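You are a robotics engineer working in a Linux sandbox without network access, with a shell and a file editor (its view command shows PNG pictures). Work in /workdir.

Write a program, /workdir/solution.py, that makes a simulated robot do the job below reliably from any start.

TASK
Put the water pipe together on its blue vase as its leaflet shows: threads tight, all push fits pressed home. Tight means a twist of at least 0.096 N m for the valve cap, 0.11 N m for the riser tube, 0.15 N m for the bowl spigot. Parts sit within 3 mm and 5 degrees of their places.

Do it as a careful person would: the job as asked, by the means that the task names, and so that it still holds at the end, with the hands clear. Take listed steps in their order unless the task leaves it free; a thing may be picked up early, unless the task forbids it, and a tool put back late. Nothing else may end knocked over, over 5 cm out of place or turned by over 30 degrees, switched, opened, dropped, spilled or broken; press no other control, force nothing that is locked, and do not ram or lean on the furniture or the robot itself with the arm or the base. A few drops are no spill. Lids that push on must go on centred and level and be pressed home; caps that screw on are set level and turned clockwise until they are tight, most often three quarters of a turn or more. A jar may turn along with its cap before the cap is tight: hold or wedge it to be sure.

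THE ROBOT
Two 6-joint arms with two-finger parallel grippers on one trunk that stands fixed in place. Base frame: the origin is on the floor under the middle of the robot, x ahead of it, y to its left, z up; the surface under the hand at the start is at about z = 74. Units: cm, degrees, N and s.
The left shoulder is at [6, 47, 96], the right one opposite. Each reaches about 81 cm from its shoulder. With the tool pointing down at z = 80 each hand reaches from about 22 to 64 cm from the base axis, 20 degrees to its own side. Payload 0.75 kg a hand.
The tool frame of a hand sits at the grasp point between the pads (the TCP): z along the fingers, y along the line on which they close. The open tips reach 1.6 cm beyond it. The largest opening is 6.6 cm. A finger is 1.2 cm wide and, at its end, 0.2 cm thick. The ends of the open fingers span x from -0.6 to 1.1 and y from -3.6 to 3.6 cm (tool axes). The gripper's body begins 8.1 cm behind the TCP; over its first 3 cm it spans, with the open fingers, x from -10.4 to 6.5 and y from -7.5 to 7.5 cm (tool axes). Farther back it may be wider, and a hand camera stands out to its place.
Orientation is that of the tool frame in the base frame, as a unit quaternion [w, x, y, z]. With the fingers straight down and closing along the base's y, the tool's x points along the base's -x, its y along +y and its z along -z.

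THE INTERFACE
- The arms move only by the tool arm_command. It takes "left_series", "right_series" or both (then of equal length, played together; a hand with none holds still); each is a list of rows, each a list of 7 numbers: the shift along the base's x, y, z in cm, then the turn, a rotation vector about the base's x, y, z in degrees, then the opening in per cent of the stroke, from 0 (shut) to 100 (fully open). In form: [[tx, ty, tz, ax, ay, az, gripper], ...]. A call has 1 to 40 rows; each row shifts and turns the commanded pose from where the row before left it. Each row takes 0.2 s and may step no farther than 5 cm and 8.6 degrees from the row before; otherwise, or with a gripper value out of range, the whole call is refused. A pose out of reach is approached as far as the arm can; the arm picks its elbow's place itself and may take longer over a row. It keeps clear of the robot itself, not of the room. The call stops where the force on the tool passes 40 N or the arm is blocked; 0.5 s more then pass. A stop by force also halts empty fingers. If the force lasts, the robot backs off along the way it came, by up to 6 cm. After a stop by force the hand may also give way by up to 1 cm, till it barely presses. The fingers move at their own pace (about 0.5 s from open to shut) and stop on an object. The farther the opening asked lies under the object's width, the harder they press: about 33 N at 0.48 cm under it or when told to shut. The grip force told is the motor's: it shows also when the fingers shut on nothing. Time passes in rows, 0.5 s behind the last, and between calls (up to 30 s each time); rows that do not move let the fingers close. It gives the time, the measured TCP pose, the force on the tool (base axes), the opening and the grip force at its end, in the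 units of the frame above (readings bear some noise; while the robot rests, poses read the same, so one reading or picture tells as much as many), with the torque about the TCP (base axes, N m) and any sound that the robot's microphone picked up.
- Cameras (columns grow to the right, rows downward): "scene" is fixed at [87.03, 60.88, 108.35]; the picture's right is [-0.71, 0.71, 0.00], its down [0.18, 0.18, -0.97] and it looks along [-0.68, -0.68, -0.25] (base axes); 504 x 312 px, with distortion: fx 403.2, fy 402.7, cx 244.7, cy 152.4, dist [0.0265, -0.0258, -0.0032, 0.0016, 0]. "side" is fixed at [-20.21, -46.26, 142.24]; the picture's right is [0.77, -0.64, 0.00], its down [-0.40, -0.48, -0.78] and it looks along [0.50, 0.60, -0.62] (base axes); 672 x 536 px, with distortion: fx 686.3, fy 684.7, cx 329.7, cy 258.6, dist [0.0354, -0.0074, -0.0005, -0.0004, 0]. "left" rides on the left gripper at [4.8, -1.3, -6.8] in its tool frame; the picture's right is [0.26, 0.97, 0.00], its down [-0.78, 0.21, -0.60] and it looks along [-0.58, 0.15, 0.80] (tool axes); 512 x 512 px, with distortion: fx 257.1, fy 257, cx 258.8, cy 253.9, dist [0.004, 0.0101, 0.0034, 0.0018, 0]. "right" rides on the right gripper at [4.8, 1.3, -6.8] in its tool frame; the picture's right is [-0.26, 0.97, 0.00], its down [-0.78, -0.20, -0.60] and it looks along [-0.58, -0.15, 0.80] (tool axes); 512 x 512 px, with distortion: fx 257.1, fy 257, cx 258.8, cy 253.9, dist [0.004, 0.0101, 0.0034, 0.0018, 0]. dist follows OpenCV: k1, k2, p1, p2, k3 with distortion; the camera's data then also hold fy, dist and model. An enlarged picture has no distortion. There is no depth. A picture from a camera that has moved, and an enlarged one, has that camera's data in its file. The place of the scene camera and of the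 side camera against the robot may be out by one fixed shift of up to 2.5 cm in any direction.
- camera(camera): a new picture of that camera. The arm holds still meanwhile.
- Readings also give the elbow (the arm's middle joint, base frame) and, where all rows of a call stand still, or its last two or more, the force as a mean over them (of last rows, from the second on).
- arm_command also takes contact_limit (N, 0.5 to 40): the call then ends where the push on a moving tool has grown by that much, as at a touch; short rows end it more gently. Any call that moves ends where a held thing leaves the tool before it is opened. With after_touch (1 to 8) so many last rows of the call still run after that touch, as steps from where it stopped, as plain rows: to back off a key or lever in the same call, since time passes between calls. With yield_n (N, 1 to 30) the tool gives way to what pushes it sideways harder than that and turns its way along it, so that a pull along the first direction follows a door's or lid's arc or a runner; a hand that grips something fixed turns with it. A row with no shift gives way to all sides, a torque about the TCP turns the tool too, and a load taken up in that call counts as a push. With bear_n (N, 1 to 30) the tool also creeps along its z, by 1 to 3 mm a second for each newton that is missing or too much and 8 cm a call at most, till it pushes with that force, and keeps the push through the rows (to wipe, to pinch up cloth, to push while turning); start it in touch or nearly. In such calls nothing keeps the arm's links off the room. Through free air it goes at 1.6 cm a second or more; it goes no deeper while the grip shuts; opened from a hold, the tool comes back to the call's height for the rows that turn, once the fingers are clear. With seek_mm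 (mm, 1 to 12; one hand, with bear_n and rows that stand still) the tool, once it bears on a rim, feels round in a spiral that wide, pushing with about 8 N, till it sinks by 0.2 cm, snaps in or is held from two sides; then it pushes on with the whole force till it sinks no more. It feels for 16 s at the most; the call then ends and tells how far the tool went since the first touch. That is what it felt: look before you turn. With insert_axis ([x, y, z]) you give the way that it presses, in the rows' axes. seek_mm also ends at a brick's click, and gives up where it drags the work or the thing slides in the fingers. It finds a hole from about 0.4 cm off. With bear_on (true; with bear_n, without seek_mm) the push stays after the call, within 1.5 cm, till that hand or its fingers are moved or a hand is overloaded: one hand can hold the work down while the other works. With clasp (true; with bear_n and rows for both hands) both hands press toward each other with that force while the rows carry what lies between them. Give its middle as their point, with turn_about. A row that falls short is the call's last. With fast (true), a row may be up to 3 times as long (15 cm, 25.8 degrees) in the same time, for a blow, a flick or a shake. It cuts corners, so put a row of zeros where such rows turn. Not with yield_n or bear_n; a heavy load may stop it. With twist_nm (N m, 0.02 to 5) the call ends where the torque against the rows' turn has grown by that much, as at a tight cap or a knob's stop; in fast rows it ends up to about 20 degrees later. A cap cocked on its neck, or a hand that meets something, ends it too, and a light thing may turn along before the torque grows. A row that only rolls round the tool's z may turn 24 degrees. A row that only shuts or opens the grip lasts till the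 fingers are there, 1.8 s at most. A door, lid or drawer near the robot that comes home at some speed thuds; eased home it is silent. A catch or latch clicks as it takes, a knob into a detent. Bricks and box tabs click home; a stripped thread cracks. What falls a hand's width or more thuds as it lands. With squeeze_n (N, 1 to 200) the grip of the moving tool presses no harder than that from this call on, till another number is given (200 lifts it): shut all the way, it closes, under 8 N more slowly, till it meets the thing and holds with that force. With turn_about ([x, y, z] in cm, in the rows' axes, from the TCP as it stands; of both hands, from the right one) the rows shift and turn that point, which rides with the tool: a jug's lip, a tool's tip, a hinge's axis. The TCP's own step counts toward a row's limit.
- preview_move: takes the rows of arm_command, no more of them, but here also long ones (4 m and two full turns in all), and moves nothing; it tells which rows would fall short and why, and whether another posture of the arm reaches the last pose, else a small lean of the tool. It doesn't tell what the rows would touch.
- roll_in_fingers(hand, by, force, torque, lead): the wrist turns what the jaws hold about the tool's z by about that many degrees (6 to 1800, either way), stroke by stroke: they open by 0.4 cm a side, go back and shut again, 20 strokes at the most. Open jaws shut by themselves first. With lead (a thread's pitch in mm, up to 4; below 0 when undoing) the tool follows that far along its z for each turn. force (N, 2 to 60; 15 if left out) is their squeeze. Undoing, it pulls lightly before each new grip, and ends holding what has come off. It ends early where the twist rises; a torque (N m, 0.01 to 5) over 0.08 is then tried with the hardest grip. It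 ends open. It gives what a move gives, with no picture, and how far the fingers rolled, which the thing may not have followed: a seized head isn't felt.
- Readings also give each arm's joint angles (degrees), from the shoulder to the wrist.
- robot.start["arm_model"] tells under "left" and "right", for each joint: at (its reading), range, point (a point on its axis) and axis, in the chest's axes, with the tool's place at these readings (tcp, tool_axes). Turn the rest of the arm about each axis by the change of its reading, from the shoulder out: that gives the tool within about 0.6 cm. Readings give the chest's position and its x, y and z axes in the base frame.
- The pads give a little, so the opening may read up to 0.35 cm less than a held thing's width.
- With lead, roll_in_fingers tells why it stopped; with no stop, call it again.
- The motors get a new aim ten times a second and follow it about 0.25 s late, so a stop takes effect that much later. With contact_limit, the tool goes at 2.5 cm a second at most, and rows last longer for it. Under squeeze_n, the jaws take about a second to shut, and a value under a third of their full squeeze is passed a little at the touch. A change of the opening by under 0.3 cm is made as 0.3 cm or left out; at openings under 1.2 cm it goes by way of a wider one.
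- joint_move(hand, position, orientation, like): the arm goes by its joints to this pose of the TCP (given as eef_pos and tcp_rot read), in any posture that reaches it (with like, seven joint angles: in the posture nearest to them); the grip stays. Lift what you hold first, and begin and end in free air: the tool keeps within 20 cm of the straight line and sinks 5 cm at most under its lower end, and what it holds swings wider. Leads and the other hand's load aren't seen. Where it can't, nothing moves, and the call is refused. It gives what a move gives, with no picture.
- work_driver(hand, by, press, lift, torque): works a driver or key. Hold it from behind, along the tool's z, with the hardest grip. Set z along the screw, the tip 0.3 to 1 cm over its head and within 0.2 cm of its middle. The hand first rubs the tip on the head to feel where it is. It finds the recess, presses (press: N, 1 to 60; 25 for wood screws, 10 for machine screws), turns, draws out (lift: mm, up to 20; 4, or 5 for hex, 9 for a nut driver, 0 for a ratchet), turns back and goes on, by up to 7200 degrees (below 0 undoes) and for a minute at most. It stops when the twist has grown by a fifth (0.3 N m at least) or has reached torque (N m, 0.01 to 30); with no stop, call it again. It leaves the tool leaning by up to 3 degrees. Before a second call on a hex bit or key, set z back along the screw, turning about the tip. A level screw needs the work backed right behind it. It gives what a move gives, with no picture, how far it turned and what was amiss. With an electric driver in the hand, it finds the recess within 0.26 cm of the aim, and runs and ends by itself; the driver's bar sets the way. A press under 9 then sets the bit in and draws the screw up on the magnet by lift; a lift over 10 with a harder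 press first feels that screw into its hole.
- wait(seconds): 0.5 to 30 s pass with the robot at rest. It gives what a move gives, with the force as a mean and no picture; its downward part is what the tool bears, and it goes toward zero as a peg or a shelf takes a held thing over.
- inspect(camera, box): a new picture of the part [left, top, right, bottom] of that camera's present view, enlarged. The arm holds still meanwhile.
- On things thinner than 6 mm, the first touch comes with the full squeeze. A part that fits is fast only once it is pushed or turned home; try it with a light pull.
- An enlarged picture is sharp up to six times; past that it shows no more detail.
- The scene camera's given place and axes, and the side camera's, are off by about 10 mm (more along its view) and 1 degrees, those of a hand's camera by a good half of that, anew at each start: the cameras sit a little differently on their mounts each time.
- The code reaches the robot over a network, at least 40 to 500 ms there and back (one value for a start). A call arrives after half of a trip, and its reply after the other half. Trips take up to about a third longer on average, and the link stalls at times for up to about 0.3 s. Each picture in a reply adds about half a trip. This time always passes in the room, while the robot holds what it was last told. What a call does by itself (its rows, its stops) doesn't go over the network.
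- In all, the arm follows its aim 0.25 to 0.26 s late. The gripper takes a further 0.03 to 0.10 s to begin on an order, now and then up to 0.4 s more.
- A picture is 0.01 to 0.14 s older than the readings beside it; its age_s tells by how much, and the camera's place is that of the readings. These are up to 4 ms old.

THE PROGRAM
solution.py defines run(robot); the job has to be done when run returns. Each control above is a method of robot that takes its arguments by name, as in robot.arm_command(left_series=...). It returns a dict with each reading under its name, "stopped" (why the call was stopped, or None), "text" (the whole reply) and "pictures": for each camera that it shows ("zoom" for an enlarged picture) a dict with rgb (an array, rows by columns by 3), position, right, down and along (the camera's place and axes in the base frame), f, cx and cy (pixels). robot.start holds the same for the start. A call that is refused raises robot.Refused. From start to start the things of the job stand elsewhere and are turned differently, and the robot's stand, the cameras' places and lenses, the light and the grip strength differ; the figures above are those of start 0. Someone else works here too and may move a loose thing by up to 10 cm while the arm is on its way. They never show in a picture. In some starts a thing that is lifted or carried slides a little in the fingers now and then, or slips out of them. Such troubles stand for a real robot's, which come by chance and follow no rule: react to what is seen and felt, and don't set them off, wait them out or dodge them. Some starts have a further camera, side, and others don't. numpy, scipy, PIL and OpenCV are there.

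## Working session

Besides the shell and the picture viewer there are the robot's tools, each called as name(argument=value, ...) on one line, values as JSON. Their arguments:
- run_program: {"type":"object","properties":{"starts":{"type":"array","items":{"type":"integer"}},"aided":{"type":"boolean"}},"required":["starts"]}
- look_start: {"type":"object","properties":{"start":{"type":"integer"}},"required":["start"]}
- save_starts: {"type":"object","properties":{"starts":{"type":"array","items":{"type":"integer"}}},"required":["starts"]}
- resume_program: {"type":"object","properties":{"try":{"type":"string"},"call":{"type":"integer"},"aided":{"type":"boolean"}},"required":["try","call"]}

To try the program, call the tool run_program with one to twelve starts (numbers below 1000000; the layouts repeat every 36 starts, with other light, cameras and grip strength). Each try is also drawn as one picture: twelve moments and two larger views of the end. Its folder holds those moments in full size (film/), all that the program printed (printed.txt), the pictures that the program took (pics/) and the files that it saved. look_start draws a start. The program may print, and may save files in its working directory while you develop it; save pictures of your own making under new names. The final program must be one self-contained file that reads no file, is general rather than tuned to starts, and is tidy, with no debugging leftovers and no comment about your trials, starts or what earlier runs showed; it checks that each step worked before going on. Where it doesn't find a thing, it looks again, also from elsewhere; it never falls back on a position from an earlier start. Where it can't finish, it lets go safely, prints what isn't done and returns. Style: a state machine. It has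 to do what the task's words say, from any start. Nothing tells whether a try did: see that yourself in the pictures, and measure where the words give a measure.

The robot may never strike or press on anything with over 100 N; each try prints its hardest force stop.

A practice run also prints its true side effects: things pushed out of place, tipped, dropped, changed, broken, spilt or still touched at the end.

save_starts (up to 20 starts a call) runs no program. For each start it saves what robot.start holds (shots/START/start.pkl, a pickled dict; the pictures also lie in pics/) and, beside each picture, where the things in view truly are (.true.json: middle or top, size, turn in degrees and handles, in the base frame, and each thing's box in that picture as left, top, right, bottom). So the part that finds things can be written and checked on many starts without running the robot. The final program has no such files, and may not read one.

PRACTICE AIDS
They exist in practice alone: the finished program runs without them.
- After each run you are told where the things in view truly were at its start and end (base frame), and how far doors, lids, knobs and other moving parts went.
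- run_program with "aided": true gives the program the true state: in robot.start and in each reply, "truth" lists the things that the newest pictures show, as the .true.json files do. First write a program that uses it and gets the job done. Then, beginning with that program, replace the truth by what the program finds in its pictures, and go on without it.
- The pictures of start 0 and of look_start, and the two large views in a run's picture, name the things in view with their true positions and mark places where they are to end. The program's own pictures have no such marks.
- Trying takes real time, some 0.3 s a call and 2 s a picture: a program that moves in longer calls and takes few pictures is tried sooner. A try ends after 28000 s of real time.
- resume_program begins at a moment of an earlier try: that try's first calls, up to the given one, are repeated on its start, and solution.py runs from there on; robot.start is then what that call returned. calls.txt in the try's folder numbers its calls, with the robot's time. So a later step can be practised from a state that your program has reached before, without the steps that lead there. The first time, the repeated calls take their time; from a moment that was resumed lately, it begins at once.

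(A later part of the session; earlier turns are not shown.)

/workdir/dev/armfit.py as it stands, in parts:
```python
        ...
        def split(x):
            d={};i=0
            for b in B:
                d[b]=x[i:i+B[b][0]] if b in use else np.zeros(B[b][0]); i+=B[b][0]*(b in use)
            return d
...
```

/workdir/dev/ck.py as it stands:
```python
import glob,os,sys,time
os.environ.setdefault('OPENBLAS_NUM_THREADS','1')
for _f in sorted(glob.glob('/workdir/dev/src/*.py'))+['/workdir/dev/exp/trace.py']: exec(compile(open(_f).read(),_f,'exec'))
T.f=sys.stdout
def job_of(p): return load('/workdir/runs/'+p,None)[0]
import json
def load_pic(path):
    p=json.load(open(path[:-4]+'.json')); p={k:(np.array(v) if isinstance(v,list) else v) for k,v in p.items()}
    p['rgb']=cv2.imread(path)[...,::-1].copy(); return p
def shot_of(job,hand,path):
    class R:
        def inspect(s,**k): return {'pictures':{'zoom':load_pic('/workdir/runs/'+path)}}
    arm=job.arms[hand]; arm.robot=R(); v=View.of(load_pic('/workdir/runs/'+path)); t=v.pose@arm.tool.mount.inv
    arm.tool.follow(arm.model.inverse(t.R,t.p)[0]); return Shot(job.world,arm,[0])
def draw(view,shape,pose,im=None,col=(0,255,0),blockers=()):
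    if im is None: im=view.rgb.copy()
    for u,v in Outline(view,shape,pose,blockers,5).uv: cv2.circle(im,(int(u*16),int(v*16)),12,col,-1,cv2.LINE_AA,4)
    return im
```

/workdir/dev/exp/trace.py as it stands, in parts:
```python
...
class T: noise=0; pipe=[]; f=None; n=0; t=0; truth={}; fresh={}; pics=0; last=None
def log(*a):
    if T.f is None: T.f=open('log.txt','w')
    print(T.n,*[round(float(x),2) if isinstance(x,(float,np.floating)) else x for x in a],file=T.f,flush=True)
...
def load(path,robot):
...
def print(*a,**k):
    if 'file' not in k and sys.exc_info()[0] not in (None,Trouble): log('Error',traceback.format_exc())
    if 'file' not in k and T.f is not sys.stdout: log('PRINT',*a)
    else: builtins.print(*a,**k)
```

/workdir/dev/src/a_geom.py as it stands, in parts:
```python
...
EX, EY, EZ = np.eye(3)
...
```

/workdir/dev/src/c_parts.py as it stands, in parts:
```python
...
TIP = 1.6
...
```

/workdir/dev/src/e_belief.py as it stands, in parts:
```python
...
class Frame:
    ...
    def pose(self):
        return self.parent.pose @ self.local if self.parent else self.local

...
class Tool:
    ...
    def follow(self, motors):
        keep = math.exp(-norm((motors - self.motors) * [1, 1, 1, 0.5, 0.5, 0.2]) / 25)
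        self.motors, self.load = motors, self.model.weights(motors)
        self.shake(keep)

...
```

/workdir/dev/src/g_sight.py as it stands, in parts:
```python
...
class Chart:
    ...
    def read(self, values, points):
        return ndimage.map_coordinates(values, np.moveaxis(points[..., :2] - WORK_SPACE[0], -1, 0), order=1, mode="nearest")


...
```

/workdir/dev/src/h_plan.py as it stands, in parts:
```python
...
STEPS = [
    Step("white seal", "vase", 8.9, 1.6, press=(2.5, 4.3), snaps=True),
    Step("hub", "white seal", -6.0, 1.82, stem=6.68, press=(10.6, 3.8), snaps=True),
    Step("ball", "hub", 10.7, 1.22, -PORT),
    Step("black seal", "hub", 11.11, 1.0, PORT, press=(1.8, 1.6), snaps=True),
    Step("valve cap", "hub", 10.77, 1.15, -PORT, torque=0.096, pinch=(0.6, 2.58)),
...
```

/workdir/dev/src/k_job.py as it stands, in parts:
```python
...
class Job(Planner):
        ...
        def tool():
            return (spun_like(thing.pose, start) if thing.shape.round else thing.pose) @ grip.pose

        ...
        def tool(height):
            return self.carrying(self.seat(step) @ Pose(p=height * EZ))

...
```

run_program(starts=[124,127,139,141,142,117,119,131,133,134,138,136], aided=true)

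```text
start 124: the program ran to its end; ended at 2980 s after 1287 calls; force stops 0; side effects: none; picture: runs/043_start124/film.png
truly, at the start (base frame, cm): water pipe vase middle [49.1, -1.2, 79.2], turned -89.0 degrees; valve ball middle [43.5, 15.5, 76.8], turned -90.0 degrees; brass collar middle [61.0, 6.4, 75.3], turned -56.0 degrees; green stem bead middle [43.3, -19.8, 75.5], turned 85.0 degrees; coal dish middle [53.2, -15.6, 74.8], turned -92.0 degrees; coal lid middle [34.3, -8.3, 75.6], turned 9.0 degrees; large white seal middle [37.1, 1.4, 75.2], turned -68.0 degrees; water pipe hub middle [59.2, 21.6, 76.6], turned -177.0 degrees; valve cap middle [33.7, 23.2, 75.0], turned -15.0 degrees; small black seal middle [37.8, 16.6, 74.9], turned -151.0 degrees; hose spigot middle [34.1, -15.8, 74.9], turned 44.0 degrees; riser tube middle [44.9, 30.3, 75.0], turned 88.0 degrees; bowl spigot middle [34.0, 10.3, 75.4], turned -115.0 degrees; orange bowl seal middle [26.8, -9.2, 75.0], turned 66.0 degrees; clay pipe head middle [27.3, -25.9, 76.6], turned -84.0 degrees; dome stud middle [28.1, 41.6, 76.8], turned -90.0 degrees
truly, at the end (base frame, cm): water pipe vase middle [39.0, -11.8, 79.2], turned -28.0 degrees; valve ball middle [40.3, -15.7, 88.2], turned -163.0 degrees; brass collar middle [39.0, -11.8, 90.5], turned -39.0 degrees; green stem bead middle [39.1, -11.8, 93.3], turned 30.0 degrees; coal dish middle [39.1, -11.8, 95.6], turned -122.0 degrees; coal lid middle [39.0, -11.8, 103.4], turned 9.0 degrees; large white seal middle [39.0, -11.8, 84.2], turned -35.0 degrees; water pipe hub middle [39.0, -11.8, 83.0], turned 109.0 degrees; valve cap middle [40.3, -15.6, 88.6], turned -1.0 degrees; small black seal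 middle [37.7, -7.9, 88.9], turned 139.0 degrees; hose spigot middle [37.7, -7.9, 90.6], turned -156.0 degrees; riser tube middle [39.0, -11.8, 91.8], turned 56.0 degrees; bowl spigot middle [39.0, -11.8, 96.5], turned -131.0 degrees; orange bowl seal middle [39.0, -11.8, 97.4], turned 64.0 degrees; clay pipe head middle [39.0, -11.8, 99.8], turned -142.0 degrees; dome stud middle [28.1, 41.6, 76.8], turned -90.0 degrees

start 127: the program ran to its end; ended at 2736 s after 1252 calls; force stops 0; side effects: none; picture: runs/043_start127/film.png
truly, at the start (base frame, cm): water pipe vase middle [48.9, -13.0, 79.2], turned -90.0 degrees; valve ball middle [48.5, 15.5, 76.8], turned -90.0 degrees; brass collar middle [41.3, -27.8, 75.3], turned -97.0 degrees; green stem bead middle [44.6, -1.8, 75.5], turned -103.0 degrees; coal dish middle [54.4, -28.6, 74.8], turned -6.0 degrees; coal lid middle [62.2, -6.9, 75.6], turned 149.0 degrees; large white seal middle [60.2, 28.5, 75.2], turned -100.0 degrees; water pipe hub middle [65.7, 8.3, 76.6], turned -143.0 degrees; valve cap middle [31.2, 13.0, 75.0], turned -118.0 degrees; small black seal middle [35.1, -4.6, 74.9], turned -106.0 degrees; hose spigot middle [43.5, 13.7, 74.9], turned 38.0 degrees; riser tube middle [34.9, 19.4, 75.0], turned -57.0 degrees; bowl spigot middle [37.2, 11.2, 75.4], turned 65.0 degrees; orange bowl seal middle [40.6, 5.4, 75.0], turned -98.0 degrees; clay pipe head middle [36.5, -19.4, 76.6], turned -111.0 degrees; dome stud middle [33.1, 41.6, 76.8], turned -90.0 degrees
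truly, at the end (base frame, cm): water pipe vase middle [40.2, -11.3, 79.2], turned 15.0 degrees; valve ball middle [42.3, -14.8, 88.2], turned -113.0 degrees; brass collar middle [40.2, -11.3, 90.5], turned -155.0 degrees; green stem bead middle [40.2, -11.3, 93.3], turned 134.0 degrees; coal dish middle [40.2, -11.2, 95.6], turned 158.0 degrees; coal lid middle [40.0, -11.5, 103.4], turned 147.0 degrees; large white seal middle [40.2, -11.3, 84.2], turned -68.0 degrees; water pipe hub middle [40.2, -11.3, 83.0], turned 120.0 degrees; valve cap middle [42.3, -14.8, 88.6], turned -147.0 degrees; small black seal middle [38.2, -7.7, 88.9], turned -122.0 degrees; hose spigot middle [38.2, -7.7, 90.6], turned 145.0 degrees; riser tube middle [40.2, -11.3, 91.8], turned 52.0 degrees; bowl spigot middle [40.2, -11.3, 96.5], turned 25.0 degrees; orange bowl seal middle [40.2, -11.3, 97.4], turned -64.0 degrees; clay pipe head middle [40.2, -11.3, 99.9], turned -109.0 degrees; dome stud middle [33.1, 41.6, 76.8], turned -90.0 degrees

start 139: the program ran to its end; ended at 3003 s after 1288 calls; force stops 1, the hardest at 40 N; side effects: none; picture: runs/043_start139/film.png
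truly, at the start (base frame, cm): water pipe vase middle [40.5, 1.3, 79.2], turned 95.0 degrees; valve ball middle [38.5, 20.5, 76.8], turned -90.0 degrees; brass collar middle [29.2, -8.3, 75.3], turned 108.0 degrees; green stem bead middle [28.3, -15.2, 75.5], turned -57.0 degrees; coal dish middle [47.9, -20.4, 74.8], turned 94.0 degrees; coal lid middle [24.3, -24.8, 75.6], turned 101.0 degrees; large white seal middle [31.2, 14.0, 75.2], turned 167.0 degrees; water pipe hub middle [54.0, 24.9, 76.6], turned -64.0 degrees; valve cap middle [24.5, 12.5, 75.0], turned -42.0 degrees; small black seal middle [50.2, 11.9, 74.9], turned 166.0 degrees; hose spigot middle [22.7, -6.8, 74.9], turned -130.0 degrees; riser tube middle [40.4, 30.6, 75.0], turned -101.0 degrees; bowl spigot middle [30.4, 0.6, 75.4], turned 89.0 degrees; orange bowl seal middle [51.2, -6.4, 75.0], turned -122.0 degrees; clay pipe head middle [36.1, -18.7, 76.6], turned -74.0 degrees; oak cap rail middle [40.5, 39.9, 75.3], turned 0.0 degrees
truly, at the end (base frame, cm): water pipe vase middle [38.9, -10.2, 79.2], turned 101.0 degrees; valve ball middle [40.0, -14.2, 88.2], turned 137.0 degrees; brass collar middle [39.0, -10.2, 90.5], turned -112.0 degrees; green stem bead middle [38.9, -10.2, 93.3], turned -41.0 degrees; coal dish middle [38.9, -10.2, 95.6], turned 48.0 degrees; coal lid middle [38.7, -10.4, 103.5], turned -13.0 degrees; large white seal middle [38.9, -10.2, 84.2], turned -6.0 degrees; water pipe hub middle [38.9, -10.2, 83.0], turned 105.0 degrees; valve cap middle [40.0, -14.2, 88.6], turned -139.0 degrees; small black seal middle [37.9, -6.2, 88.9], turned 53.0 degrees; hose spigot middle [37.9, -6.2, 90.6], turned 126.0 degrees; riser tube middle [38.9, -10.2, 91.8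], turned 63.0 degrees; bowl spigot middle [38.9, -10.2, 96.5], turned 139.0 degrees; orange bowl seal middle [38.9, -10.2, 97.4], turned -121.0 degrees; clay pipe head middle [38.9, -10.3, 99.9], turned -168.0 degrees; dome stud middle [27.9, 46.6, 76.8], turned -90.0 degrees

start 141: the program ran to its end; ended at 3148 s after 1646 calls; force stops 0; side effects: none; picture: runs/043_start141/film.png
truly, at the start (base frame, cm): water pipe vase middle [43.1, -4.9, 79.2], turned 90.0 degrees; valve ball middle [43.5, 15.5, 76.8], turned -90.0 degrees; brass collar middle [61.5, -4.3, 75.3], turned -60.0 degrees; green stem bead middle [29.7, -29.0, 75.5], turned -119.0 degrees; coal dish middle [55.7, -22.8, 74.8], turned 149.0 degrees; coal lid middle [54.1, -7.4, 75.6], turned -80.0 degrees; large white seal middle [34.5, 8.1, 75.2], turned -152.0 degrees; water pipe hub middle [55.2, 11.3, 76.6], turned 86.0 degrees; valve cap middle [51.8, 25.6, 75.0], turned 141.0 degrees; small black seal middle [38.0, 26.2, 74.9], turned 167.0 degrees; hose spigot middle [26.7, 27.8, 74.9], turned 163.0 degrees; riser tube middle [28.6, 18.1, 75.0], turned 80.0 degrees; bowl spigot middle [25.8, 8.3, 75.4], turned -19.0 degrees; orange bowl seal middle [41.6, -24.8, 75.0], turned -13.0 degrees; clay pipe head middle [29.2, -9.5, 76.6], turned -167.0 degrees; dome stud middle [32.9, 41.6, 76.8], turned -90.0 degrees
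truly, at the end (base frame, cm): water pipe vase middle [40.7, -12.0, 79.2], turned 111.0 degrees; valve ball middle [42.8, -15.6, 88.2], turned -24.0 degrees; brass collar middle [40.7, -12.0, 90.5], turned -24.0 degrees; green stem bead middle [40.8, -12.0, 93.3], turned 168.0 degrees; coal dish middle [40.7, -12.0, 95.6], turned 135.0 degrees; coal lid middle [40.6, -12.0, 103.4], turned -137.0 degrees; large white seal middle [40.7, -12.0, 84.2], turned -142.0 degrees; water pipe hub middle [40.7, -12.0, 83.0], turned 121.0 degrees; valve cap middle [42.8, -15.5, 88.6], turned 74.0 degrees; small black seal middle [38.6, -8.5, 88.9], turned 38.0 degrees; hose spigot middle [38.6, -8.5, 90.6], turned 150.0 degrees; riser tube middle [40.7, -12.0, 91.8], turned 37.0 degrees; bowl spigot middle [40.7, -12.0, 96.5], turned -100.0 degrees; orange bowl seal middle [40.7, -12.0, 97.4], turned -128.0 degrees; clay pipe head middle [40.7, -12.0, 99.9], turned -13.0 degrees; dome stud middle [28.1, 41.6, 76.8], turned -90.0 degrees

start 142: the program ran to its end; ended at 2496 s after 1258 calls; force stops 1, the hardest at 41 N; side effects: none; picture: runs/043_start142/film.png
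truly, at the start (base frame, cm): water pipe vase middle [48.9, -17.5, 79.2], turned -17.0 degrees; valve ball middle [43.5, 5.5, 76.8], turned -90.0 degrees; brass collar middle [36.9, -1.9, 75.3], turned -124.0 degrees; green stem bead middle [32.0, -18.8, 75.5], turned 172.0 degrees; coal dish middle [53.4, -33.5, 74.8], turned -6.0 degrees; coal lid middle [32.3, -26.7, 75.6], turned -17.0 degrees; large white seal middle [27.5, 14.1, 75.2], turned -78.0 degrees; water pipe hub middle [55.2, 16.2, 76.6], turned 176.0 degrees; valve cap middle [50.8, -4.2, 75.0], turned 67.0 degrees; small black seal middle [61.6, -8.5, 74.9], turned -139.0 degrees; hose spigot middle [29.7, 3.4, 74.9], turned 89.0 degrees; riser tube middle [37.6, 13.6, 75.3], turned -122.0 degrees; bowl spigot middle [51.8, 0.8, 75.4], turned 75.0 degrees; orange bowl seal middle [24.9, -6.6, 75.0], turned 71.0 degrees; clay pipe head middle [36.5, -36.3, 76.6], turned 44.0 degrees; oak cap rail middle [45.5, 24.9, 75.3], turned 0.0 degrees
truly, at the end (base frame, cm): water pipe vase middle [41.6, -12.4, 79.2], turned 50.0 degrees; valve ball middle [43.8, -15.9, 88.2], turned -100.0 degrees; brass collar middle [41.5, -12.5, 90.5], turned -29.0 degrees; green stem bead middle [41.5, -12.4, 93.3], turned -167.0 degrees; coal dish middle [41.5, -12.5, 95.6], turned 75.0 degrees; coal lid middle [41.3, -12.6, 103.4], turned 56.0 degrees; large white seal middle [41.6, -12.4, 84.1], turned -31.0 degrees; water pipe hub middle [41.6, -12.4, 83.0], turned 124.0 degrees; valve cap middle [43.8, -15.8, 88.6], turned 153.0 degrees; small black seal middle [39.3, -9.0, 88.9], turned -110.0 degrees; hose spigot middle [39.3, -9.0, 90.6], turned 159.0 degrees; riser tube middle [41.6, -12.4, 91.8],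 turned 7.0 degrees; bowl spigot middle [41.6, -12.4, 96.5], turned 124.0 degrees; orange bowl seal middle [41.6, -12.4, 97.4], turned -56.0 degrees; clay pipe head middle [41.5, -12.5, 99.9], turned 129.0 degrees; dome stud middle [28.1, 43.0, 76.8], turned -90.0 degrees

start 117: the program ran to its end; ended at 2396 s after 1226 calls; force stops 0; side effects: none; picture: runs/043_start117/film.png
truly, at the start (base frame, cm): water pipe vase middle [47.2, -15.7, 79.2], turned -178.0 degrees; valve ball middle [48.5, 5.5, 76.8], turned -90.0 degrees; brass collar middle [36.5, -19.2, 75.3], turned 46.0 degrees; green stem bead middle [59.5, -21.2, 75.5], turned -118.0 degrees; coal dish middle [55.0, -36.5, 74.8], turned 102.0 degrees; coal lid middle [59.7, -7.1, 75.6], turned -114.0 degrees; large white seal middle [40.4, -1.8, 75.2], turned 35.0 degrees; water pipe hub middle [54.3, -2.3, 76.6], turned 156.0 degrees; valve cap middle [40.7, 10.0, 75.0], turned 137.0 degrees; small black seal middle [30.0, -4.1, 74.9], turned 150.0 degrees; hose spigot middle [51.4, -25.9, 74.9], turned 24.0 degrees; riser tube middle [37.9, 16.8, 75.0], turned 90.0 degrees; bowl spigot middle [58.9, 19.7, 75.4], turned -176.0 degrees; orange bowl seal middle [42.7, -26.0, 75.0], turned -101.0 degrees; clay pipe head middle [42.6, -36.0, 76.6], turned -15.0 degrees; dome stud middle [33.1, 31.6, 76.8], turned -90.0 degrees
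truly, at the end (base frame, cm): water pipe vase middle [45.2, -18.5, 79.2], turned 171.0 degrees; valve ball middle [47.6, -21.9, 88.2], turned -115.0 degrees; brass collar middle [45.3, -18.5, 90.5], turned 121.0 degrees; green stem bead middle [45.2, -18.5, 93.3], turned -132.0 degrees; coal dish middle [45.2, -18.5, 95.6], turned -127.0 degrees; coal lid middle [45.0, -18.6, 103.4], turned -120.0 degrees; large white seal middle [45.2, -18.5, 84.2], turned -42.0 degrees; water pipe hub middle [45.2, -18.5, 83.0], turned 125.0 degrees; valve cap middle [47.6, -21.9, 88.6], turned 60.0 degrees; small black seal middle [42.9, -15.1, 88.9], turned -130.0 degrees; hose spigot middle [42.9, -15.1, 90.6], turned -163.0 degrees; riser tube middle [45.2, -18.5, 91.8], turned -12.0 degrees; bowl spigot middle [45.2, -18.5, 96.5], turned 57.0 degrees; orange bowl seal middle [45.2, -18.5, 97.4], turned -175.0 degrees; clay pipe head middle [45.2, -18.5, 99.9], turned 26.0 degrees; dome stud middle [33.1, 43.0, 76.8], turned -90.0 degrees

start 119: the program ran to its end; ended at 2520 s after 1297 calls; force stops 0; side effects: none; picture: runs/043_start119/film.png
truly, at the start (base frame, cm): water pipe vase middle [50.4, -4.0, 79.2], turned 147.0 degrees; valve ball middle [43.5, 15.5, 76.8], turned -90.0 degrees; brass collar middle [56.3, -32.8, 75.3], turned -123.0 degrees; green stem bead middle [26.7, -22.0, 75.5], turned 90.0 degrees; coal dish middle [49.8, -21.3, 74.8], turned 97.0 degrees; coal lid middle [36.4, -18.3, 75.6], turned -76.0 degrees; large white seal middle [30.9, -7.3, 75.2], turned 118.0 degrees; water pipe hub middle [46.3, 23.3, 76.6], turned 139.0 degrees; valve cap middle [57.3, 10.2, 75.0], turned -91.0 degrees; small black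 seal middle [33.6, 21.0, 74.9], turned -109.0 degrees; hose spigot middle [31.9, 13.1, 74.9], turned -29.0 degrees; riser tube middle [57.9, 25.1, 75.0], turned 57.0 degrees; bowl spigot middle [61.4, -19.8, 75.4], turned -85.0 degrees; orange bowl seal middle [26.7, -16.2, 75.0], turned -102.0 degrees; clay pipe head middle [36.8, -29.2, 76.6], turned -126.0 degrees; dome stud middle [28.1, 41.6, 76.8], turned -90.0 degrees
truly, at the end (base frame, cm): water pipe vase middle [35.1, -8.3, 79.2], turned -167.0 degrees; valve ball middle [36.1, -12.2, 88.2], turned -80.0 degrees; brass collar middle [35.2, -8.2, 90.5], turned -143.0 degrees; green stem bead middle [35.1, -8.3, 93.3], turned -163.0 degrees; coal dish middle [35.1, -8.3, 95.6], turned -25.0 degrees; coal lid middle [35.1, -8.2, 103.4], turned -55.0 degrees; large white seal middle [35.1, -8.3, 84.1], turned 175.0 degrees; water pipe hub middle [35.1, -8.3, 83.0], turned 104.0 degrees; valve cap middle [36.1, -12.2, 88.6], turned -31.0 degrees; small black seal middle [34.2, -4.3, 88.9], turned -168.0 degrees; hose spigot middle [34.2, -4.3, 90.6], turned -133.0 degrees; riser tube middle [35.1, -8.3, 91.8], turned -172.0 degrees; bowl spigot middle [35.1, -8.3, 96.5], turned -89.0 degrees; orange bowl seal middle [35.1, -8.3, 97.4], turned -98.0 degrees; clay pipe head middle [35.1, -8.3, 99.8], turned -143.0 degrees; dome stud middle [28.1, 41.6, 76.8], turned -90.0 degrees

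start 131: the program ran to its end; ended at 3382 s after 1662 calls; force stops 1, the hardest at 40 N; side effects: none; picture: runs/043_start131/film.png
truly, at the start (base frame, cm): water pipe vase middle [45.3, -2.9, 79.2], turned 4.0 degrees; valve ball middle [43.5, 15.5, 76.8], turned -90.0 degrees; brass collar middle [43.7, -26.8, 75.3], turned -127.0 degrees; green stem bead middle [35.0, -6.6, 75.5], turned -6.0 degrees; coal dish middle [53.8, -17.9, 74.8], turned 91.0 degrees; coal lid middle [36.6, -15.6, 75.6], turned -113.0 degrees; large white seal middle [57.7, -4.1, 75.2], turned 44.0 degrees; water pipe hub middle [55.6, 22.8, 76.6], turned -154.0 degrees; valve cap middle [31.6, 18.0, 75.0], turned 116.0 degrees; small black seal middle [33.9, 9.4, 74.9], turned -4.0 degrees; hose spigot middle [27.5, -11.7, 74.9], turned -110.0 degrees; riser tube middle [59.3, 8.1, 75.0], turned 68.0 degrees; bowl spigot middle [29.3, 7.4, 75.4], turned 120.0 degrees; orange bowl seal middle [25.3, -20.9, 75.0], turned 57.0 degrees; clay pipe head middle [33.1, -24.8, 76.6], turned -126.0 degrees; dome stud middle [32.9, 41.6, 76.8], turned -90.0 degrees
truly, at the end (base frame, cm): water pipe vase middle [33.9, -10.1, 79.2], turned 147.0 degrees; valve ball middle [34.9, -14.0, 88.2], turned 167.0 degrees; brass collar middle [33.9, -10.1, 90.5], turned -130.0 degrees; green stem bead middle [33.8, -10.1, 93.3], turned 7.0 degrees; coal dish middle [33.9, -10.1, 95.6], turned 87.0 degrees; coal lid middle [37.7, -18.0, 75.6], turned -109.0 degrees; large white seal middle [33.9, -10.1, 84.1], turned 117.0 degrees; water pipe hub middle [33.9, -10.1, 83.0], turned 104.0 degrees; valve cap middle [34.9, -14.1, 88.6], turned -167.0 degrees; small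 black seal middle [32.9, -6.1, 88.9], turned -47.0 degrees; hose spigot middle [32.9, -6.1, 90.6], turned 49.0 degrees; riser tube middle [33.9, -10.1, 91.8], turned 164.0 degrees; bowl spigot middle [33.9, -10.1, 96.5], turned 91.0 degrees; orange bowl seal middle [33.9, -10.1, 97.4], turned 21.0 degrees; clay pipe head middle [34.0, -9.6, 100.1], turned -98.0 degrees; dome stud middle [28.1, 41.6, 76.8], turned -90.0 degrees

start 133: the program ran to its end; ended at 2842 s after 1287 calls; force stops 0; side effects: none; picture: runs/043_start133/film.png
truly, at the start (base frame, cm): water pipe vase middle [54.6, -4.1, 79.2], turned -121.0 degrees; valve ball middle [43.5, 15.5, 76.8], turned -90.0 degrees; brass collar middle [36.6, 5.3, 75.3], turned 94.0 degrees; green stem bead middle [38.7, -6.6, 75.5], turned -151.0 degrees; coal dish middle [55.4, -25.0, 74.8], turned -52.0 degrees; coal lid middle [36.9, -29.0, 75.6], turned -175.0 degrees; large white seal middle [35.7, -18.0, 75.2], turned -114.0 degrees; water pipe hub middle [55.2, 24.1, 76.6], turned 58.0 degrees; valve cap middle [35.6, 27.5, 75.0], turned -14.0 degrees; small black seal middle [25.6, -13.4, 74.9], turned -111.0 degrees; hose spigot middle [42.6, 0.1, 74.9], turned 78.0 degrees; riser tube middle [38.3, 20.4, 75.0], turned 111.0 degrees; bowl spigot middle [47.2, 27.7, 75.4], turned 137.0 degrees; orange bowl seal middle [26.5, -19.1, 75.0], turned -178.0 degrees; clay pipe head middle [27.1, -33.2, 76.6], turned 43.0 degrees; oak cap rail middle [45.5, 34.9, 75.3], turned 0.0 degrees
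truly, at the end (base frame, cm): water pipe vase middle [45.7, -15.0, 79.2], turned 128.0 degrees; valve ball middle [47.9, -18.5, 88.2], turned -58.0 degrees; brass collar middle [45.7, -15.0, 90.5], turned 93.0 degrees; green stem bead middle [45.7, -15.0, 93.3], turned -37.0 degrees; coal dish middle [45.7, -15.0, 95.6], turned -22.0 degrees; coal lid middle [45.5, -15.2, 103.4], turned -86.0 degrees; large white seal middle [45.7, -15.0, 84.2], turned 157.0 degrees; water pipe hub middle [45.7, -15.0, 83.0], turned 122.0 degrees; valve cap middle [47.9, -18.5, 88.6], turned -177.0 degrees; small black seal middle [43.6, -11.5, 88.9], turned -38.0 degrees; hose spigot middle [43.6, -11.5, 90.6], turned 144.0 degrees; riser tube middle [45.7, -15.0, 91.8], turned 35.0 degrees; bowl spigot middle [45.7, -15.0, 96.5], turned 51.0 degrees; orange bowl seal middle [45.7, -15.0, 97.4], turned 135.0 degrees; clay pipe head middle [45.6, -15.1, 99.9], turned 108.0 degrees; dome stud middle [28.1, 45.4, 76.8], turned -90.0 degrees

start 134: the program ran to its end; ended at 2978 s after 1272 calls; force stops 1, the hardest at 40 N; side effects: none; picture: runs/043_start134/film.png
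truly, at the start (base frame, cm): water pipe vase middle [46.0, 1.5, 79.2], turned -90.0 degrees; valve ball middle [43.5, 20.5, 76.8], turned -90.0 degrees; brass collar middle [37.4, -9.0, 75.3], turned 147.0 degrees; green stem bead middle [29.6, -5.2, 75.5], turned 177.0 degrees; coal dish middle [49.8, -20.5, 74.8], turned -113.0 degrees; coal lid middle [58.6, -0.7, 75.6], turned 41.0 degrees; large white seal middle [32.2, 14.2, 75.2], turned 179.0 degrees; water pipe hub middle [42.2, 28.6, 76.6], turned 161.0 degrees; valve cap middle [59.8, 15.5, 75.0], turned -146.0 degrees; small black seal middle [32.5, 0.8, 74.9], turned 170.0 degrees; hose spigot middle [50.1, 13.3, 74.9], turned -58.0 degrees; riser tube middle [24.8, 3.7, 75.0], turned 141.0 degrees; bowl spigot middle [27.2, -18.0, 75.4], turned 35.0 degrees; orange bowl seal middle [48.3, -8.6, 75.0], turned -172.0 degrees; clay pipe head middle [34.8, -22.6, 76.6], turned 147.0 degrees; oak cap rail middle [45.5, 39.9, 75.3], turned 0.0 degrees
truly, at the end (base frame, cm): water pipe vase middle [36.6, -11.4, 79.2], turned 15.0 degrees; valve ball middle [38.2, -15.2, 88.2], turned -124.0 degrees; brass collar middle [36.7, -11.4, 90.5], turned 99.0 degrees; green stem bead middle [36.7, -11.4, 93.3], turned -171.0 degrees; coal dish middle [36.6, -11.4, 95.6], turned -161.0 degrees; coal lid middle [36.7, -11.5, 103.4], turned 28.0 degrees; large white seal middle [36.6, -11.4, 84.1], turned -17.0 degrees; water pipe hub middle [36.6, -11.4, 83.0], turned 112.0 degrees; valve cap middle [38.2, -15.2, 88.6], turned 37.0 degrees; small black seal middle [35.1, -7.6, 88.9], turned -171.0 degrees; hose spigot middle [35.1, -7.6, 90.6], turned 115.0 degrees; riser tube middle [36.6, -11.4, 91.8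], turned 47.0 degrees; bowl spigot middle [36.6, -11.4, 96.5], turned -42.0 degrees; orange bowl seal middle [36.6, -11.4, 97.4], turned 126.0 degrees; clay pipe head middle [36.6, -11.4, 99.8], turned 128.0 degrees; dome stud middle [28.1, 46.6, 76.8], turned -90.0 degrees

start 138: the program ran to its end; ended at 2817 s after 1369 calls; force stops 1, the hardest at 43 N; side effects: none; picture: runs/043_start138/film.png
truly, at the start (base frame, cm): water pipe vase middle [48.0, 1.8, 79.2], turned 101.0 degrees; valve ball middle [43.5, 20.5, 76.8], turned -87.0 degrees; brass collar middle [34.1, 4.1, 75.3], turned -123.0 degrees; green stem bead middle [37.4, -22.8, 75.5], turned -12.0 degrees; coal dish middle [53.6, -14.1, 74.8], turned -79.0 degrees; coal lid middle [42.4, -10.7, 75.6], turned 3.0 degrees; large white seal middle [30.8, 31.9, 75.2], turned 53.0 degrees; water pipe hub middle [52.4, 28.6, 76.6], turned -13.0 degrees; valve cap middle [59.5, -1.7, 75.0], turned -22.0 degrees; small black seal middle [58.2, 12.5, 74.9], turned -100.0 degrees; hose spigot middle [26.5, -19.4, 74.9], turned -137.0 degrees; riser tube middle [33.4, 12.3, 75.0], turned -138.0 degrees; bowl spigot middle [26.3, 16.4, 75.4], turned -118.0 degrees; orange bowl seal middle [35.7, -12.5, 75.0], turned -81.0 degrees; clay pipe head middle [33.6, -5.5, 76.6], turned -99.0 degrees; dome stud middle [32.9, 46.6, 76.8], turned -90.0 degrees
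truly, at the end (base frame, cm): water pipe vase middle [33.5, -8.4, 79.2], turned -12.0 degrees; valve ball middle [34.5, -12.5, 88.2], turned 159.0 degrees; brass collar middle [33.5, -8.4, 90.5], turned 172.0 degrees; green stem bead middle [33.5, -8.4, 93.3], turned 31.0 degrees; coal dish middle [33.6, -8.5, 95.6], turned -78.0 degrees; coal lid middle [33.5, -8.4, 103.4], turned -24.0 degrees; large white seal middle [33.5, -8.4, 84.1], turned 16.0 degrees; water pipe hub middle [33.5, -8.4, 83.0], turned 102.0 degrees; valve cap middle [34.4, -12.5, 88.6], turned -87.0 degrees; small black seal middle [32.7, -4.4, 88.9], turned -153.0 degrees; hose spigot middle [32.7, -4.4, 90.6], turned -52.0 degrees; riser tube middle [33.5, -8.4, 91.8], turned 28.0 degrees; bowl spigot middle [33.5, -8.4, 96.5], turned -12.0 degrees; orange bowl seal middle [33.5, -8.4, 97.4], turned 55.0 degrees; clay pipe head middle [33.5, -8.5, 99.8], turned -127.0 degrees; dome stud middle [28.1, 46.6, 76.8], turned -90.0 degrees

start 136: the program ran to its end; ended at 2759 s after 1300 calls; force stops 0; side effects: none; picture: runs/043_start136/film.png
truly, at the start (base frame, cm): water pipe vase middle [40.5, 7.0, 79.2], turned -90.0 degrees; valve ball middle [38.5, 25.5, 76.8], turned -90.0 degrees; brass collar middle [51.3, 3.6, 75.3], turned 1.0 degrees; green stem bead middle [28.1, -5.5, 75.5], turned 31.0 degrees; coal dish middle [50.2, -9.0, 74.8], turned -115.0 degrees; coal lid middle [26.4, 2.7, 75.6], turned 174.0 degrees; large white seal middle [32.5, 21.1, 75.2], turned -124.0 degrees; water pipe hub middle [46.5, 25.5, 80.3], turned -90.0 degrees; valve cap middle [25.3, 22.8, 75.0], turned -54.0 degrees; small black seal middle [57.1, 27.8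, 74.9], turned -174.0 degrees; hose spigot middle [31.3, 13.3, 74.9], turned 38.0 degrees; riser tube middle [55.0, 13.5, 75.0], turned -11.0 degrees; bowl spigot middle [26.2, 29.2, 75.4], turned -26.0 degrees; orange bowl seal middle [36.6, -6.5, 75.0], turned -92.0 degrees; clay pipe head middle [29.5, -20.1, 76.6], turned -139.0 degrees; oak cap rail middle [40.5, 44.9, 75.3], turned 0.0 degrees
truly, at the end (base frame, cm): water pipe vase middle [38.5, 9.0, 79.2], turned -17.0 degrees; valve ball middle [40.7, 12.4, 88.2], turned -107.0 degrees; brass collar middle [38.5, 9.1, 90.5], turned -33.0 degrees; green stem bead middle [38.5, 9.0, 93.3], turned 31.0 degrees; coal dish middle [38.5, 9.1, 95.6], turned -51.0 degrees; coal lid middle [38.2, 9.2, 103.5], turned 154.0 degrees; large white seal middle [38.5, 9.0, 84.1], turned -74.0 degrees; water pipe hub middle [38.5, 9.0, 83.0], turned -123.0 degrees; valve cap middle [40.7, 12.5, 88.6], turned -138.0 degrees; small black seal middle [36.3, 5.6, 88.9], turned 136.0 degrees; hose spigot middle [36.3, 5.6, 90.6], turned -97.0 degrees; riser tube middle [38.5, 9.0, 91.8], turned -25.0 degrees; bowl spigot middle [38.5, 9.0, 96.5], turned 32.0 degrees; orange bowl seal middle [38.5, 9.0, 97.4], turned -124.0 degrees; clay pipe head middle [38.4, 9.1, 99.9], turned -5.0 degrees; dome stud middle [27.9, 51.6, 76.8], turned -90.0 degrees
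```

```bash
cd /workdir/dev; ./ov 043 | grep -v "N m\.$" | cut -c1-150; for d in ../runs/043_start*; do echo -n "${d##*start} "; grep -h "CONFIRM \(orange seal\|head\|lid\) True" $d/log.txt | awk '{printf "%s/%s ", $(NF-2), $(NF-1)}'; grep -h "head ok" $d/log.txt | tail -1 | sed 's/.*TRUE//' | tr '\n' ' '; grep -h "lid ok" $d/log.txt | tail -1 | sed 's/.*loc//'; done
```

```text
== 117: 1224 STATE finish  2380s cpu 497 308M
906 In 'take': the left hand met something on its way.
911 In 'take': the left arm found no clear way.
1226 The water pipe is put together.
== 119: 1295 STATE finish  2505s cpu 529 279M
533 In 'take': the hose spigot slipped out of the left hand.
1297 The water pipe is put together.
== 124: 1285 STATE finish  2962s cpu 461 277M
134 In 'take': the lid slipped out of the right hand.
1287 The water pipe is put together.
== 127: 1250 STATE finish  2720s cpu 588 306M
1252 The water pipe is put together.
== 131: 1660 STATE finish head 3368s cpu 663 297M
150 In 'set_down': the right arm was stopped: stopped in row 6 (right hand): the force on the tool passed its limit at 40 N; the c
1363 In 'confirm': the head was not seen to sit in its place.
1413 In 'confirm': the head was not seen to sit in its place.
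1461 In 'confirm': the head was not seen to sit in its place.
1505 In 'confirm': the head was not seen to sit in its place.
1535 In 'confirm': the head was not seen to sit in its place.
1565 In 'confirm': the head was not seen to sit in its place.
1596 In 'confirm': the head was not seen to sit in its place.
1627 In 'confirm': the head was not seen to sit in its place.
1660 In 'confirm': the head was not seen to sit in its place.
1662 Not done: head, lid
== 133: 1285 STATE finish  2826s cpu 533 283M
502 In 'take': the hose spigot slipped out of the left hand.
903 In 'fit': the dish slipped out of the right hand.
920 In 'take': the dish was not seen where it should be.
1287 The water pipe is put together.
== 134: 1270 STATE finish  2959s cpu 461 282M
1272 The water pipe is put together.
== 136: 1298 STATE finish  2744s cpu 567 298M
247 In 'take': the black seal was not seen where it should be.
254 In 'set_down': the black seal was not seen where it should be.
267 In 'set_down': the black seal was not seen where it should be.
447 In 'fit': the valve cap did not go in.
1300 The water pipe is put together.
== 138: 1366 STATE finish  2798s cpu 509 284M
294 In 'take': the right arm was stopped: stopped in row 30 (right hand): the force on the tool passed its limit at 43 N; the comm
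492 In 'fit': the valve cap did not go in.
1369 The water pipe is put together.
== 139: 1286 STATE finish  2986s cpu 554 284M
114 In 'take': the orange seal is not where it was.
120 In 'take': the vase was not seen where it should be.
1288 The water pipe is put together.
== 141: 1644 STATE finish  3133s cpu 695 296M
301 In 'take': the white seal was not seen where it should be.
371 In 'take': the hub slipped out of the left hand.
768 In 'screw': the right arm was stopped: stopped in row 5 (right hand): the arm was blocked; the commanded pose is now the measu
1496 In 'take': the orange seal slipped out of the right hand.
1646 The water pipe is put together.
== 142: 1255 STATE finish  2478s cpu 507 285M
369 In 'take': the valve cap slipped out of the right hand.
954 In 'take': the bowl spigot slipped out of the right hand.
1258 The water pipe is put together.
117 0.01/0.44 0.05/1.63 0.01/0.28  [45.2, -18.5, 99.9] t2 y26  [-0.03  0.01  4.51] TRUE [45.0, -18.6, 103.4] t2 y-120
119 0.01/0.05 0.01/0.27 -0.02/0.83  [35.1, -8.3, 99.8] t0 y-143  [-0.02 -0.    4.48] TRUE [35.1, -8.2, 103.4] t0 y-55
124 0.01/0.07 0.03/0.34 -0.0/0.28  [39.0, -11.8, 99.8] t0 y-142  [-0.11  0.    4.5 ] TRUE [39.0, -11.8, 103.4] t0 y9
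127 0.02/0.2 0.11/2.95 -0.01/0.76  [40.2, -11.3, 99.9] t3 y-109  [0.13 0.02 4.49] TRUE [40.0, -11.5, 103.4] t3 y147
131 0.03/0.35  [34.0, -9.6, 100.1] t13 y-98 133 0.02/0.23 0.08/2.73 0.05/0.57  [45.6, -15.1, 99.9] t3 y108  [-0.01 -0.11  4.55] TRUE [45.5, -15.2, 103.4] t3 y-86
134 -0.0/0.19 0.04/0.15 0.01/0.54  [36.6, -11.4, 99.8] t0 y128  [0.09 0.03 4.51] TRUE [36.7, -11.5, 103.4] t0 y28
136 0.03/0.14 0.12/3.86 -0.03/0.44  [38.4, 9.1, 99.9] t4 y-5  [0.04 0.04 4.47] TRUE [38.2, 9.2, 103.5] t4 y154
138 0.01/0.06 0.02/0.44 -0.01/0.8  [33.5, -8.5, 99.8] t0 y-127  [ 0.02 -0.01  4.49] TRUE [33.5, -8.4, 103.4] t0 y-24
139 0.01/0.05 0.12/3.05 -0.0/0.84  [38.9, -10.3, 99.9] t3 y-168  [-0.05  0.    4.5 ] TRUE [38.7, -10.4, 103.5] t3 y-13
141 0.02/0.7 0.08/1.62 0.04/0.84  [40.7, -12.0, 99.9] t1 y-13  [0.03 0.   4.54] TRUE [40.6, -12.0, 103.4] t1 y-137
142 0.02/0.19 0.1/2.09 -0.0/0.83  [41.5, -12.5, 99.9] t2 y129  [-0.1   0.04  4.5 ] TRUE [41.3, -12.6, 103.4] t2 y56
```

```bash
cd /workdir/dev; cat > q_tmp.py <<'E'
from ck import *
import re
for d in sorted(glob.glob('/workdir/runs/043_start*'))+sorted(glob.glob('/workdir/runs/042_start*'))+['/workdir/runs/041_start61']:
    L=open(d+'/log.txt').read().split('\n'); i=[k for k,l in enumerate(L) if 'STATE press head' in l]
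    if not i: continue
    i=i[0]; e=next(k for k in range(i+1,len(L)) if 'STATE' in L[k]); n0,n1=int(L[i].split()[0]),int(L[e].split()[0])
    mv=[]
    with open(d+'/moves.pk','rb') as f:
        while True:
            try: m=pickle.load(f)
            except EOFError: break
            if n0<m[0]<=n1: mv.append(m)
    j=job_of(d[14:]+f'/ck_{n1:04d}_confirm.pkl'); arm=j.worker; leans=[m for m in mv if m[11]=='lean']
    ck2=[f for f in sorted(glob.glob(d+'/ck_*')) if int(f.split('ck_')[1][:4])>n1][0]; j2=job_of(ck2[14:])
    seat=j.seat(STEPS[12]); out=[]
    for m in leans[:-1]:
        arm.tool.follow(m[7]); t=arm.tool.pose; p=t.R.T@(t@np.array([.33,0,TIP])-seat@(5.2*EZ)); out.append(f'{p[0]:.2f},{p[1]:.2f},{p[2]:.2f}')
    ax=t.R.T@j2.things['head'].pose.axis; up=t.R.T@EZ
    snap=[k for k,m in enumerate(leans) if any(l.startswith(str(m[0])+' ') and 'snap' in l for l in L[i:e])]
    print(d[14:],arm.hand[0],'tooltilt',np.degrees(up[:2]).round(0),'head',np.degrees(ax-up)[:2].round(1),'snap',snap,' '.join(out))
E
python3 q_tmp.py
```

```text
043_start117 r tooltilt [-12.  -0.] head [0.1 0.4] snap [3] -0.38,0.01,-0.60 -0.34,0.03,-0.57 -0.18,0.02,-0.45 -0.10,0.02,-0.08
043_start119 r tooltilt [-0. -0.] head [0.1 0. ] snap [5] -0.17,-0.18,-0.83 -0.12,-0.04,-0.51 -0.14,-0.11,-0.42 -0.14,-0.11,-0.37 -0.18,-0.12,-0.34 -0.19,-0.11,0.05
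043_start124 r tooltilt [-0. -0.] head [0.2 0. ] snap [6] -0.02,-0.08,-0.78 -0.02,-0.04,-0.54 -0.03,-0.06,-0.46 -0.05,-0.08,-0.41 -0.07,-0.11,-0.37 -0.07,-0.10,-0.33 -0.06,-0.08,0.00
043_start127 r tooltilt [-11.  -0.] head [-0.1  0.3] snap [3] -0.20,-0.10,-0.57 -0.13,-0.11,-0.49 -0.00,-0.14,-0.40 0.12,-0.15,-0.08
043_start131 r tooltilt [-0.  1.] head [ 0.9 12.8] snap [] 0.07,-0.24,-0.53 0.06,-0.00,-0.34 0.15,0.22,-0.10 0.27,0.27,0.15 0.24,0.42,0.24 0.25,0.42,0.27 0.25,0.46,0.30
043_start133 r tooltilt [-12.  -0.] head [0.1 0.5] snap [3] -0.48,-0.00,-0.73 -0.28,0.01,-0.58 -0.25,-0.02,-0.48 -0.08,0.01,-0.17
043_start134 r tooltilt [-0.  0.] head [ 0.1 -0. ] snap [4, 5] 0.11,0.07,-0.57 0.13,0.05,-0.52 0.12,0.01,-0.49 0.14,0.01,-0.46 0.06,0.03,-0.03 0.07,-0.00,-0.00
043_start136 l tooltilt [-11.   1.] head [-0.1 -0.2] snap [3] -0.47,0.09,-0.73 -0.26,0.10,-0.64 -0.18,0.12,-0.51 0.01,0.12,-0.20
043_start138 r tooltilt [0. 1.] head [-0.1  0. ] snap [4, 5] 0.04,0.12,-0.70 0.08,0.11,-0.61 0.09,0.13,-0.49 0.13,0.13,-0.39 0.10,0.12,0.00 0.14,0.10,0.00
043_start139 r tooltilt [-11.   0.] head [-0.1  0. ] snap [3] -0.36,0.13,-0.72 -0.16,0.14,-0.60 -0.13,0.13,-0.50 0.09,0.13,-0.20
043_start141 r tooltilt [-12.  -0.] head [0.1 0.4] snap [4, 5] -0.32,0.05,-0.71 -0.23,0.03,-0.63 -0.18,0.03,-0.52 0.01,0.02,-0.26 -0.13,0.04,-0.15 -0.18,0.03,-0.13
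043_start142 r tooltilt [-11.  -0.] head [-0.2  0.2] snap [3] -0.42,-0.09,-0.54 -0.31,-0.08,-0.46 -0.20,-0.11,-0.39 -0.12,-0.10,-0.06
042_start100 l tooltilt [-12.   0.] head [ 0.2 -0.2] snap [3] -0.38,0.06,-0.72 -0.31,0.10,-0.57 -0.23,0.13,-0.45 -0.07,0.12,-0.13 -0.16,0.12,-0.08 -0.15,0.13,-0.07 -0.15,0.13,-0.05
042_start102 r tooltilt [0. 0.] head [-0.1  0.3] snap [3] -0.02,-0.01,-0.66 -0.01,-0.03,-0.57 0.01,-0.06,-0.48 0.04,-0.03,-0.08 0.02,-0.10,-0.07 -0.02,-0.09,-0.07 -0.02,-0.11,-0.05
042_start75 r tooltilt [-12.  -0.] head [-0.1  0.6] snap [4] -0.30,0.08,-0.50 -0.26,0.06,-0.42 -0.12,0.08,-0.39 0.05,0.08,-0.10 -0.17,0.07,0.03 -0.17,0.05,0.03 -0.19,0.05,0.05
042_start81 r tooltilt [-12.  -0.] head [0.2 0.3] snap [3] -0.28,-0.05,-0.74 -0.31,-0.04,-0.50 -0.13,-0.05,-0.42 -0.07,-0.07,-0.07 -0.23,-0.04,-0.04 -0.19,-0.07,-0.04
042_start87 r tooltilt [-0.  0.] head [ 0.2 -0. ] snap [5] -0.04,-0.08,-0.77 -0.04,-0.08,-0.59 -0.10,-0.09,-0.49 -0.25,-0.15,-0.42 -0.31,-0.15,-0.37 -0.31,-0.12,-0.04 -0.31,-0.14,-0.01
042_start90 l tooltilt [-0.  1.] head [ 0.7 -0.7] snap [3] 0.03,-0.03,-0.59 0.06,-0.02,-0.49 0.13,-0.06,-0.39 0.18,-0.06,0.01 0.12,-0.05,0.04 0.08,-0.05,0.04
042_start96 r tooltilt [ 0. -0.] head [ 1.3 -0.1] snap [5] 0.09,0.04,-0.91 0.08,0.07,-0.69 0.07,0.06,-0.51 0.09,0.08,-0.42 0.11,0.09,-0.12 0.09,0.06,0.05 0.12,0.14,0.04
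042_start98 r tooltilt [ 0. -0.] head [1.  0.1] snap [3, 5] -0.01,-0.00,-0.59 -0.04,0.00,-0.46 -0.03,-0.03,-0.38 -0.04,-0.03,0.02 -0.04,0.04,0.03 -0.04,0.04,0.03 -0.03,0.06,0.02
041_start61 r tooltilt [-12.  -1.] head [-0.   0.7] snap [2] -0.23,-0.03,-0.77 -0.00,-0.04,-0.52 0.05,-0.02,-0.18 0.03,-0.03,-0.18 0.02,-0.04,-0.18 0.03,-0.04,-0.18 0.03,-0.04,-0.18
```

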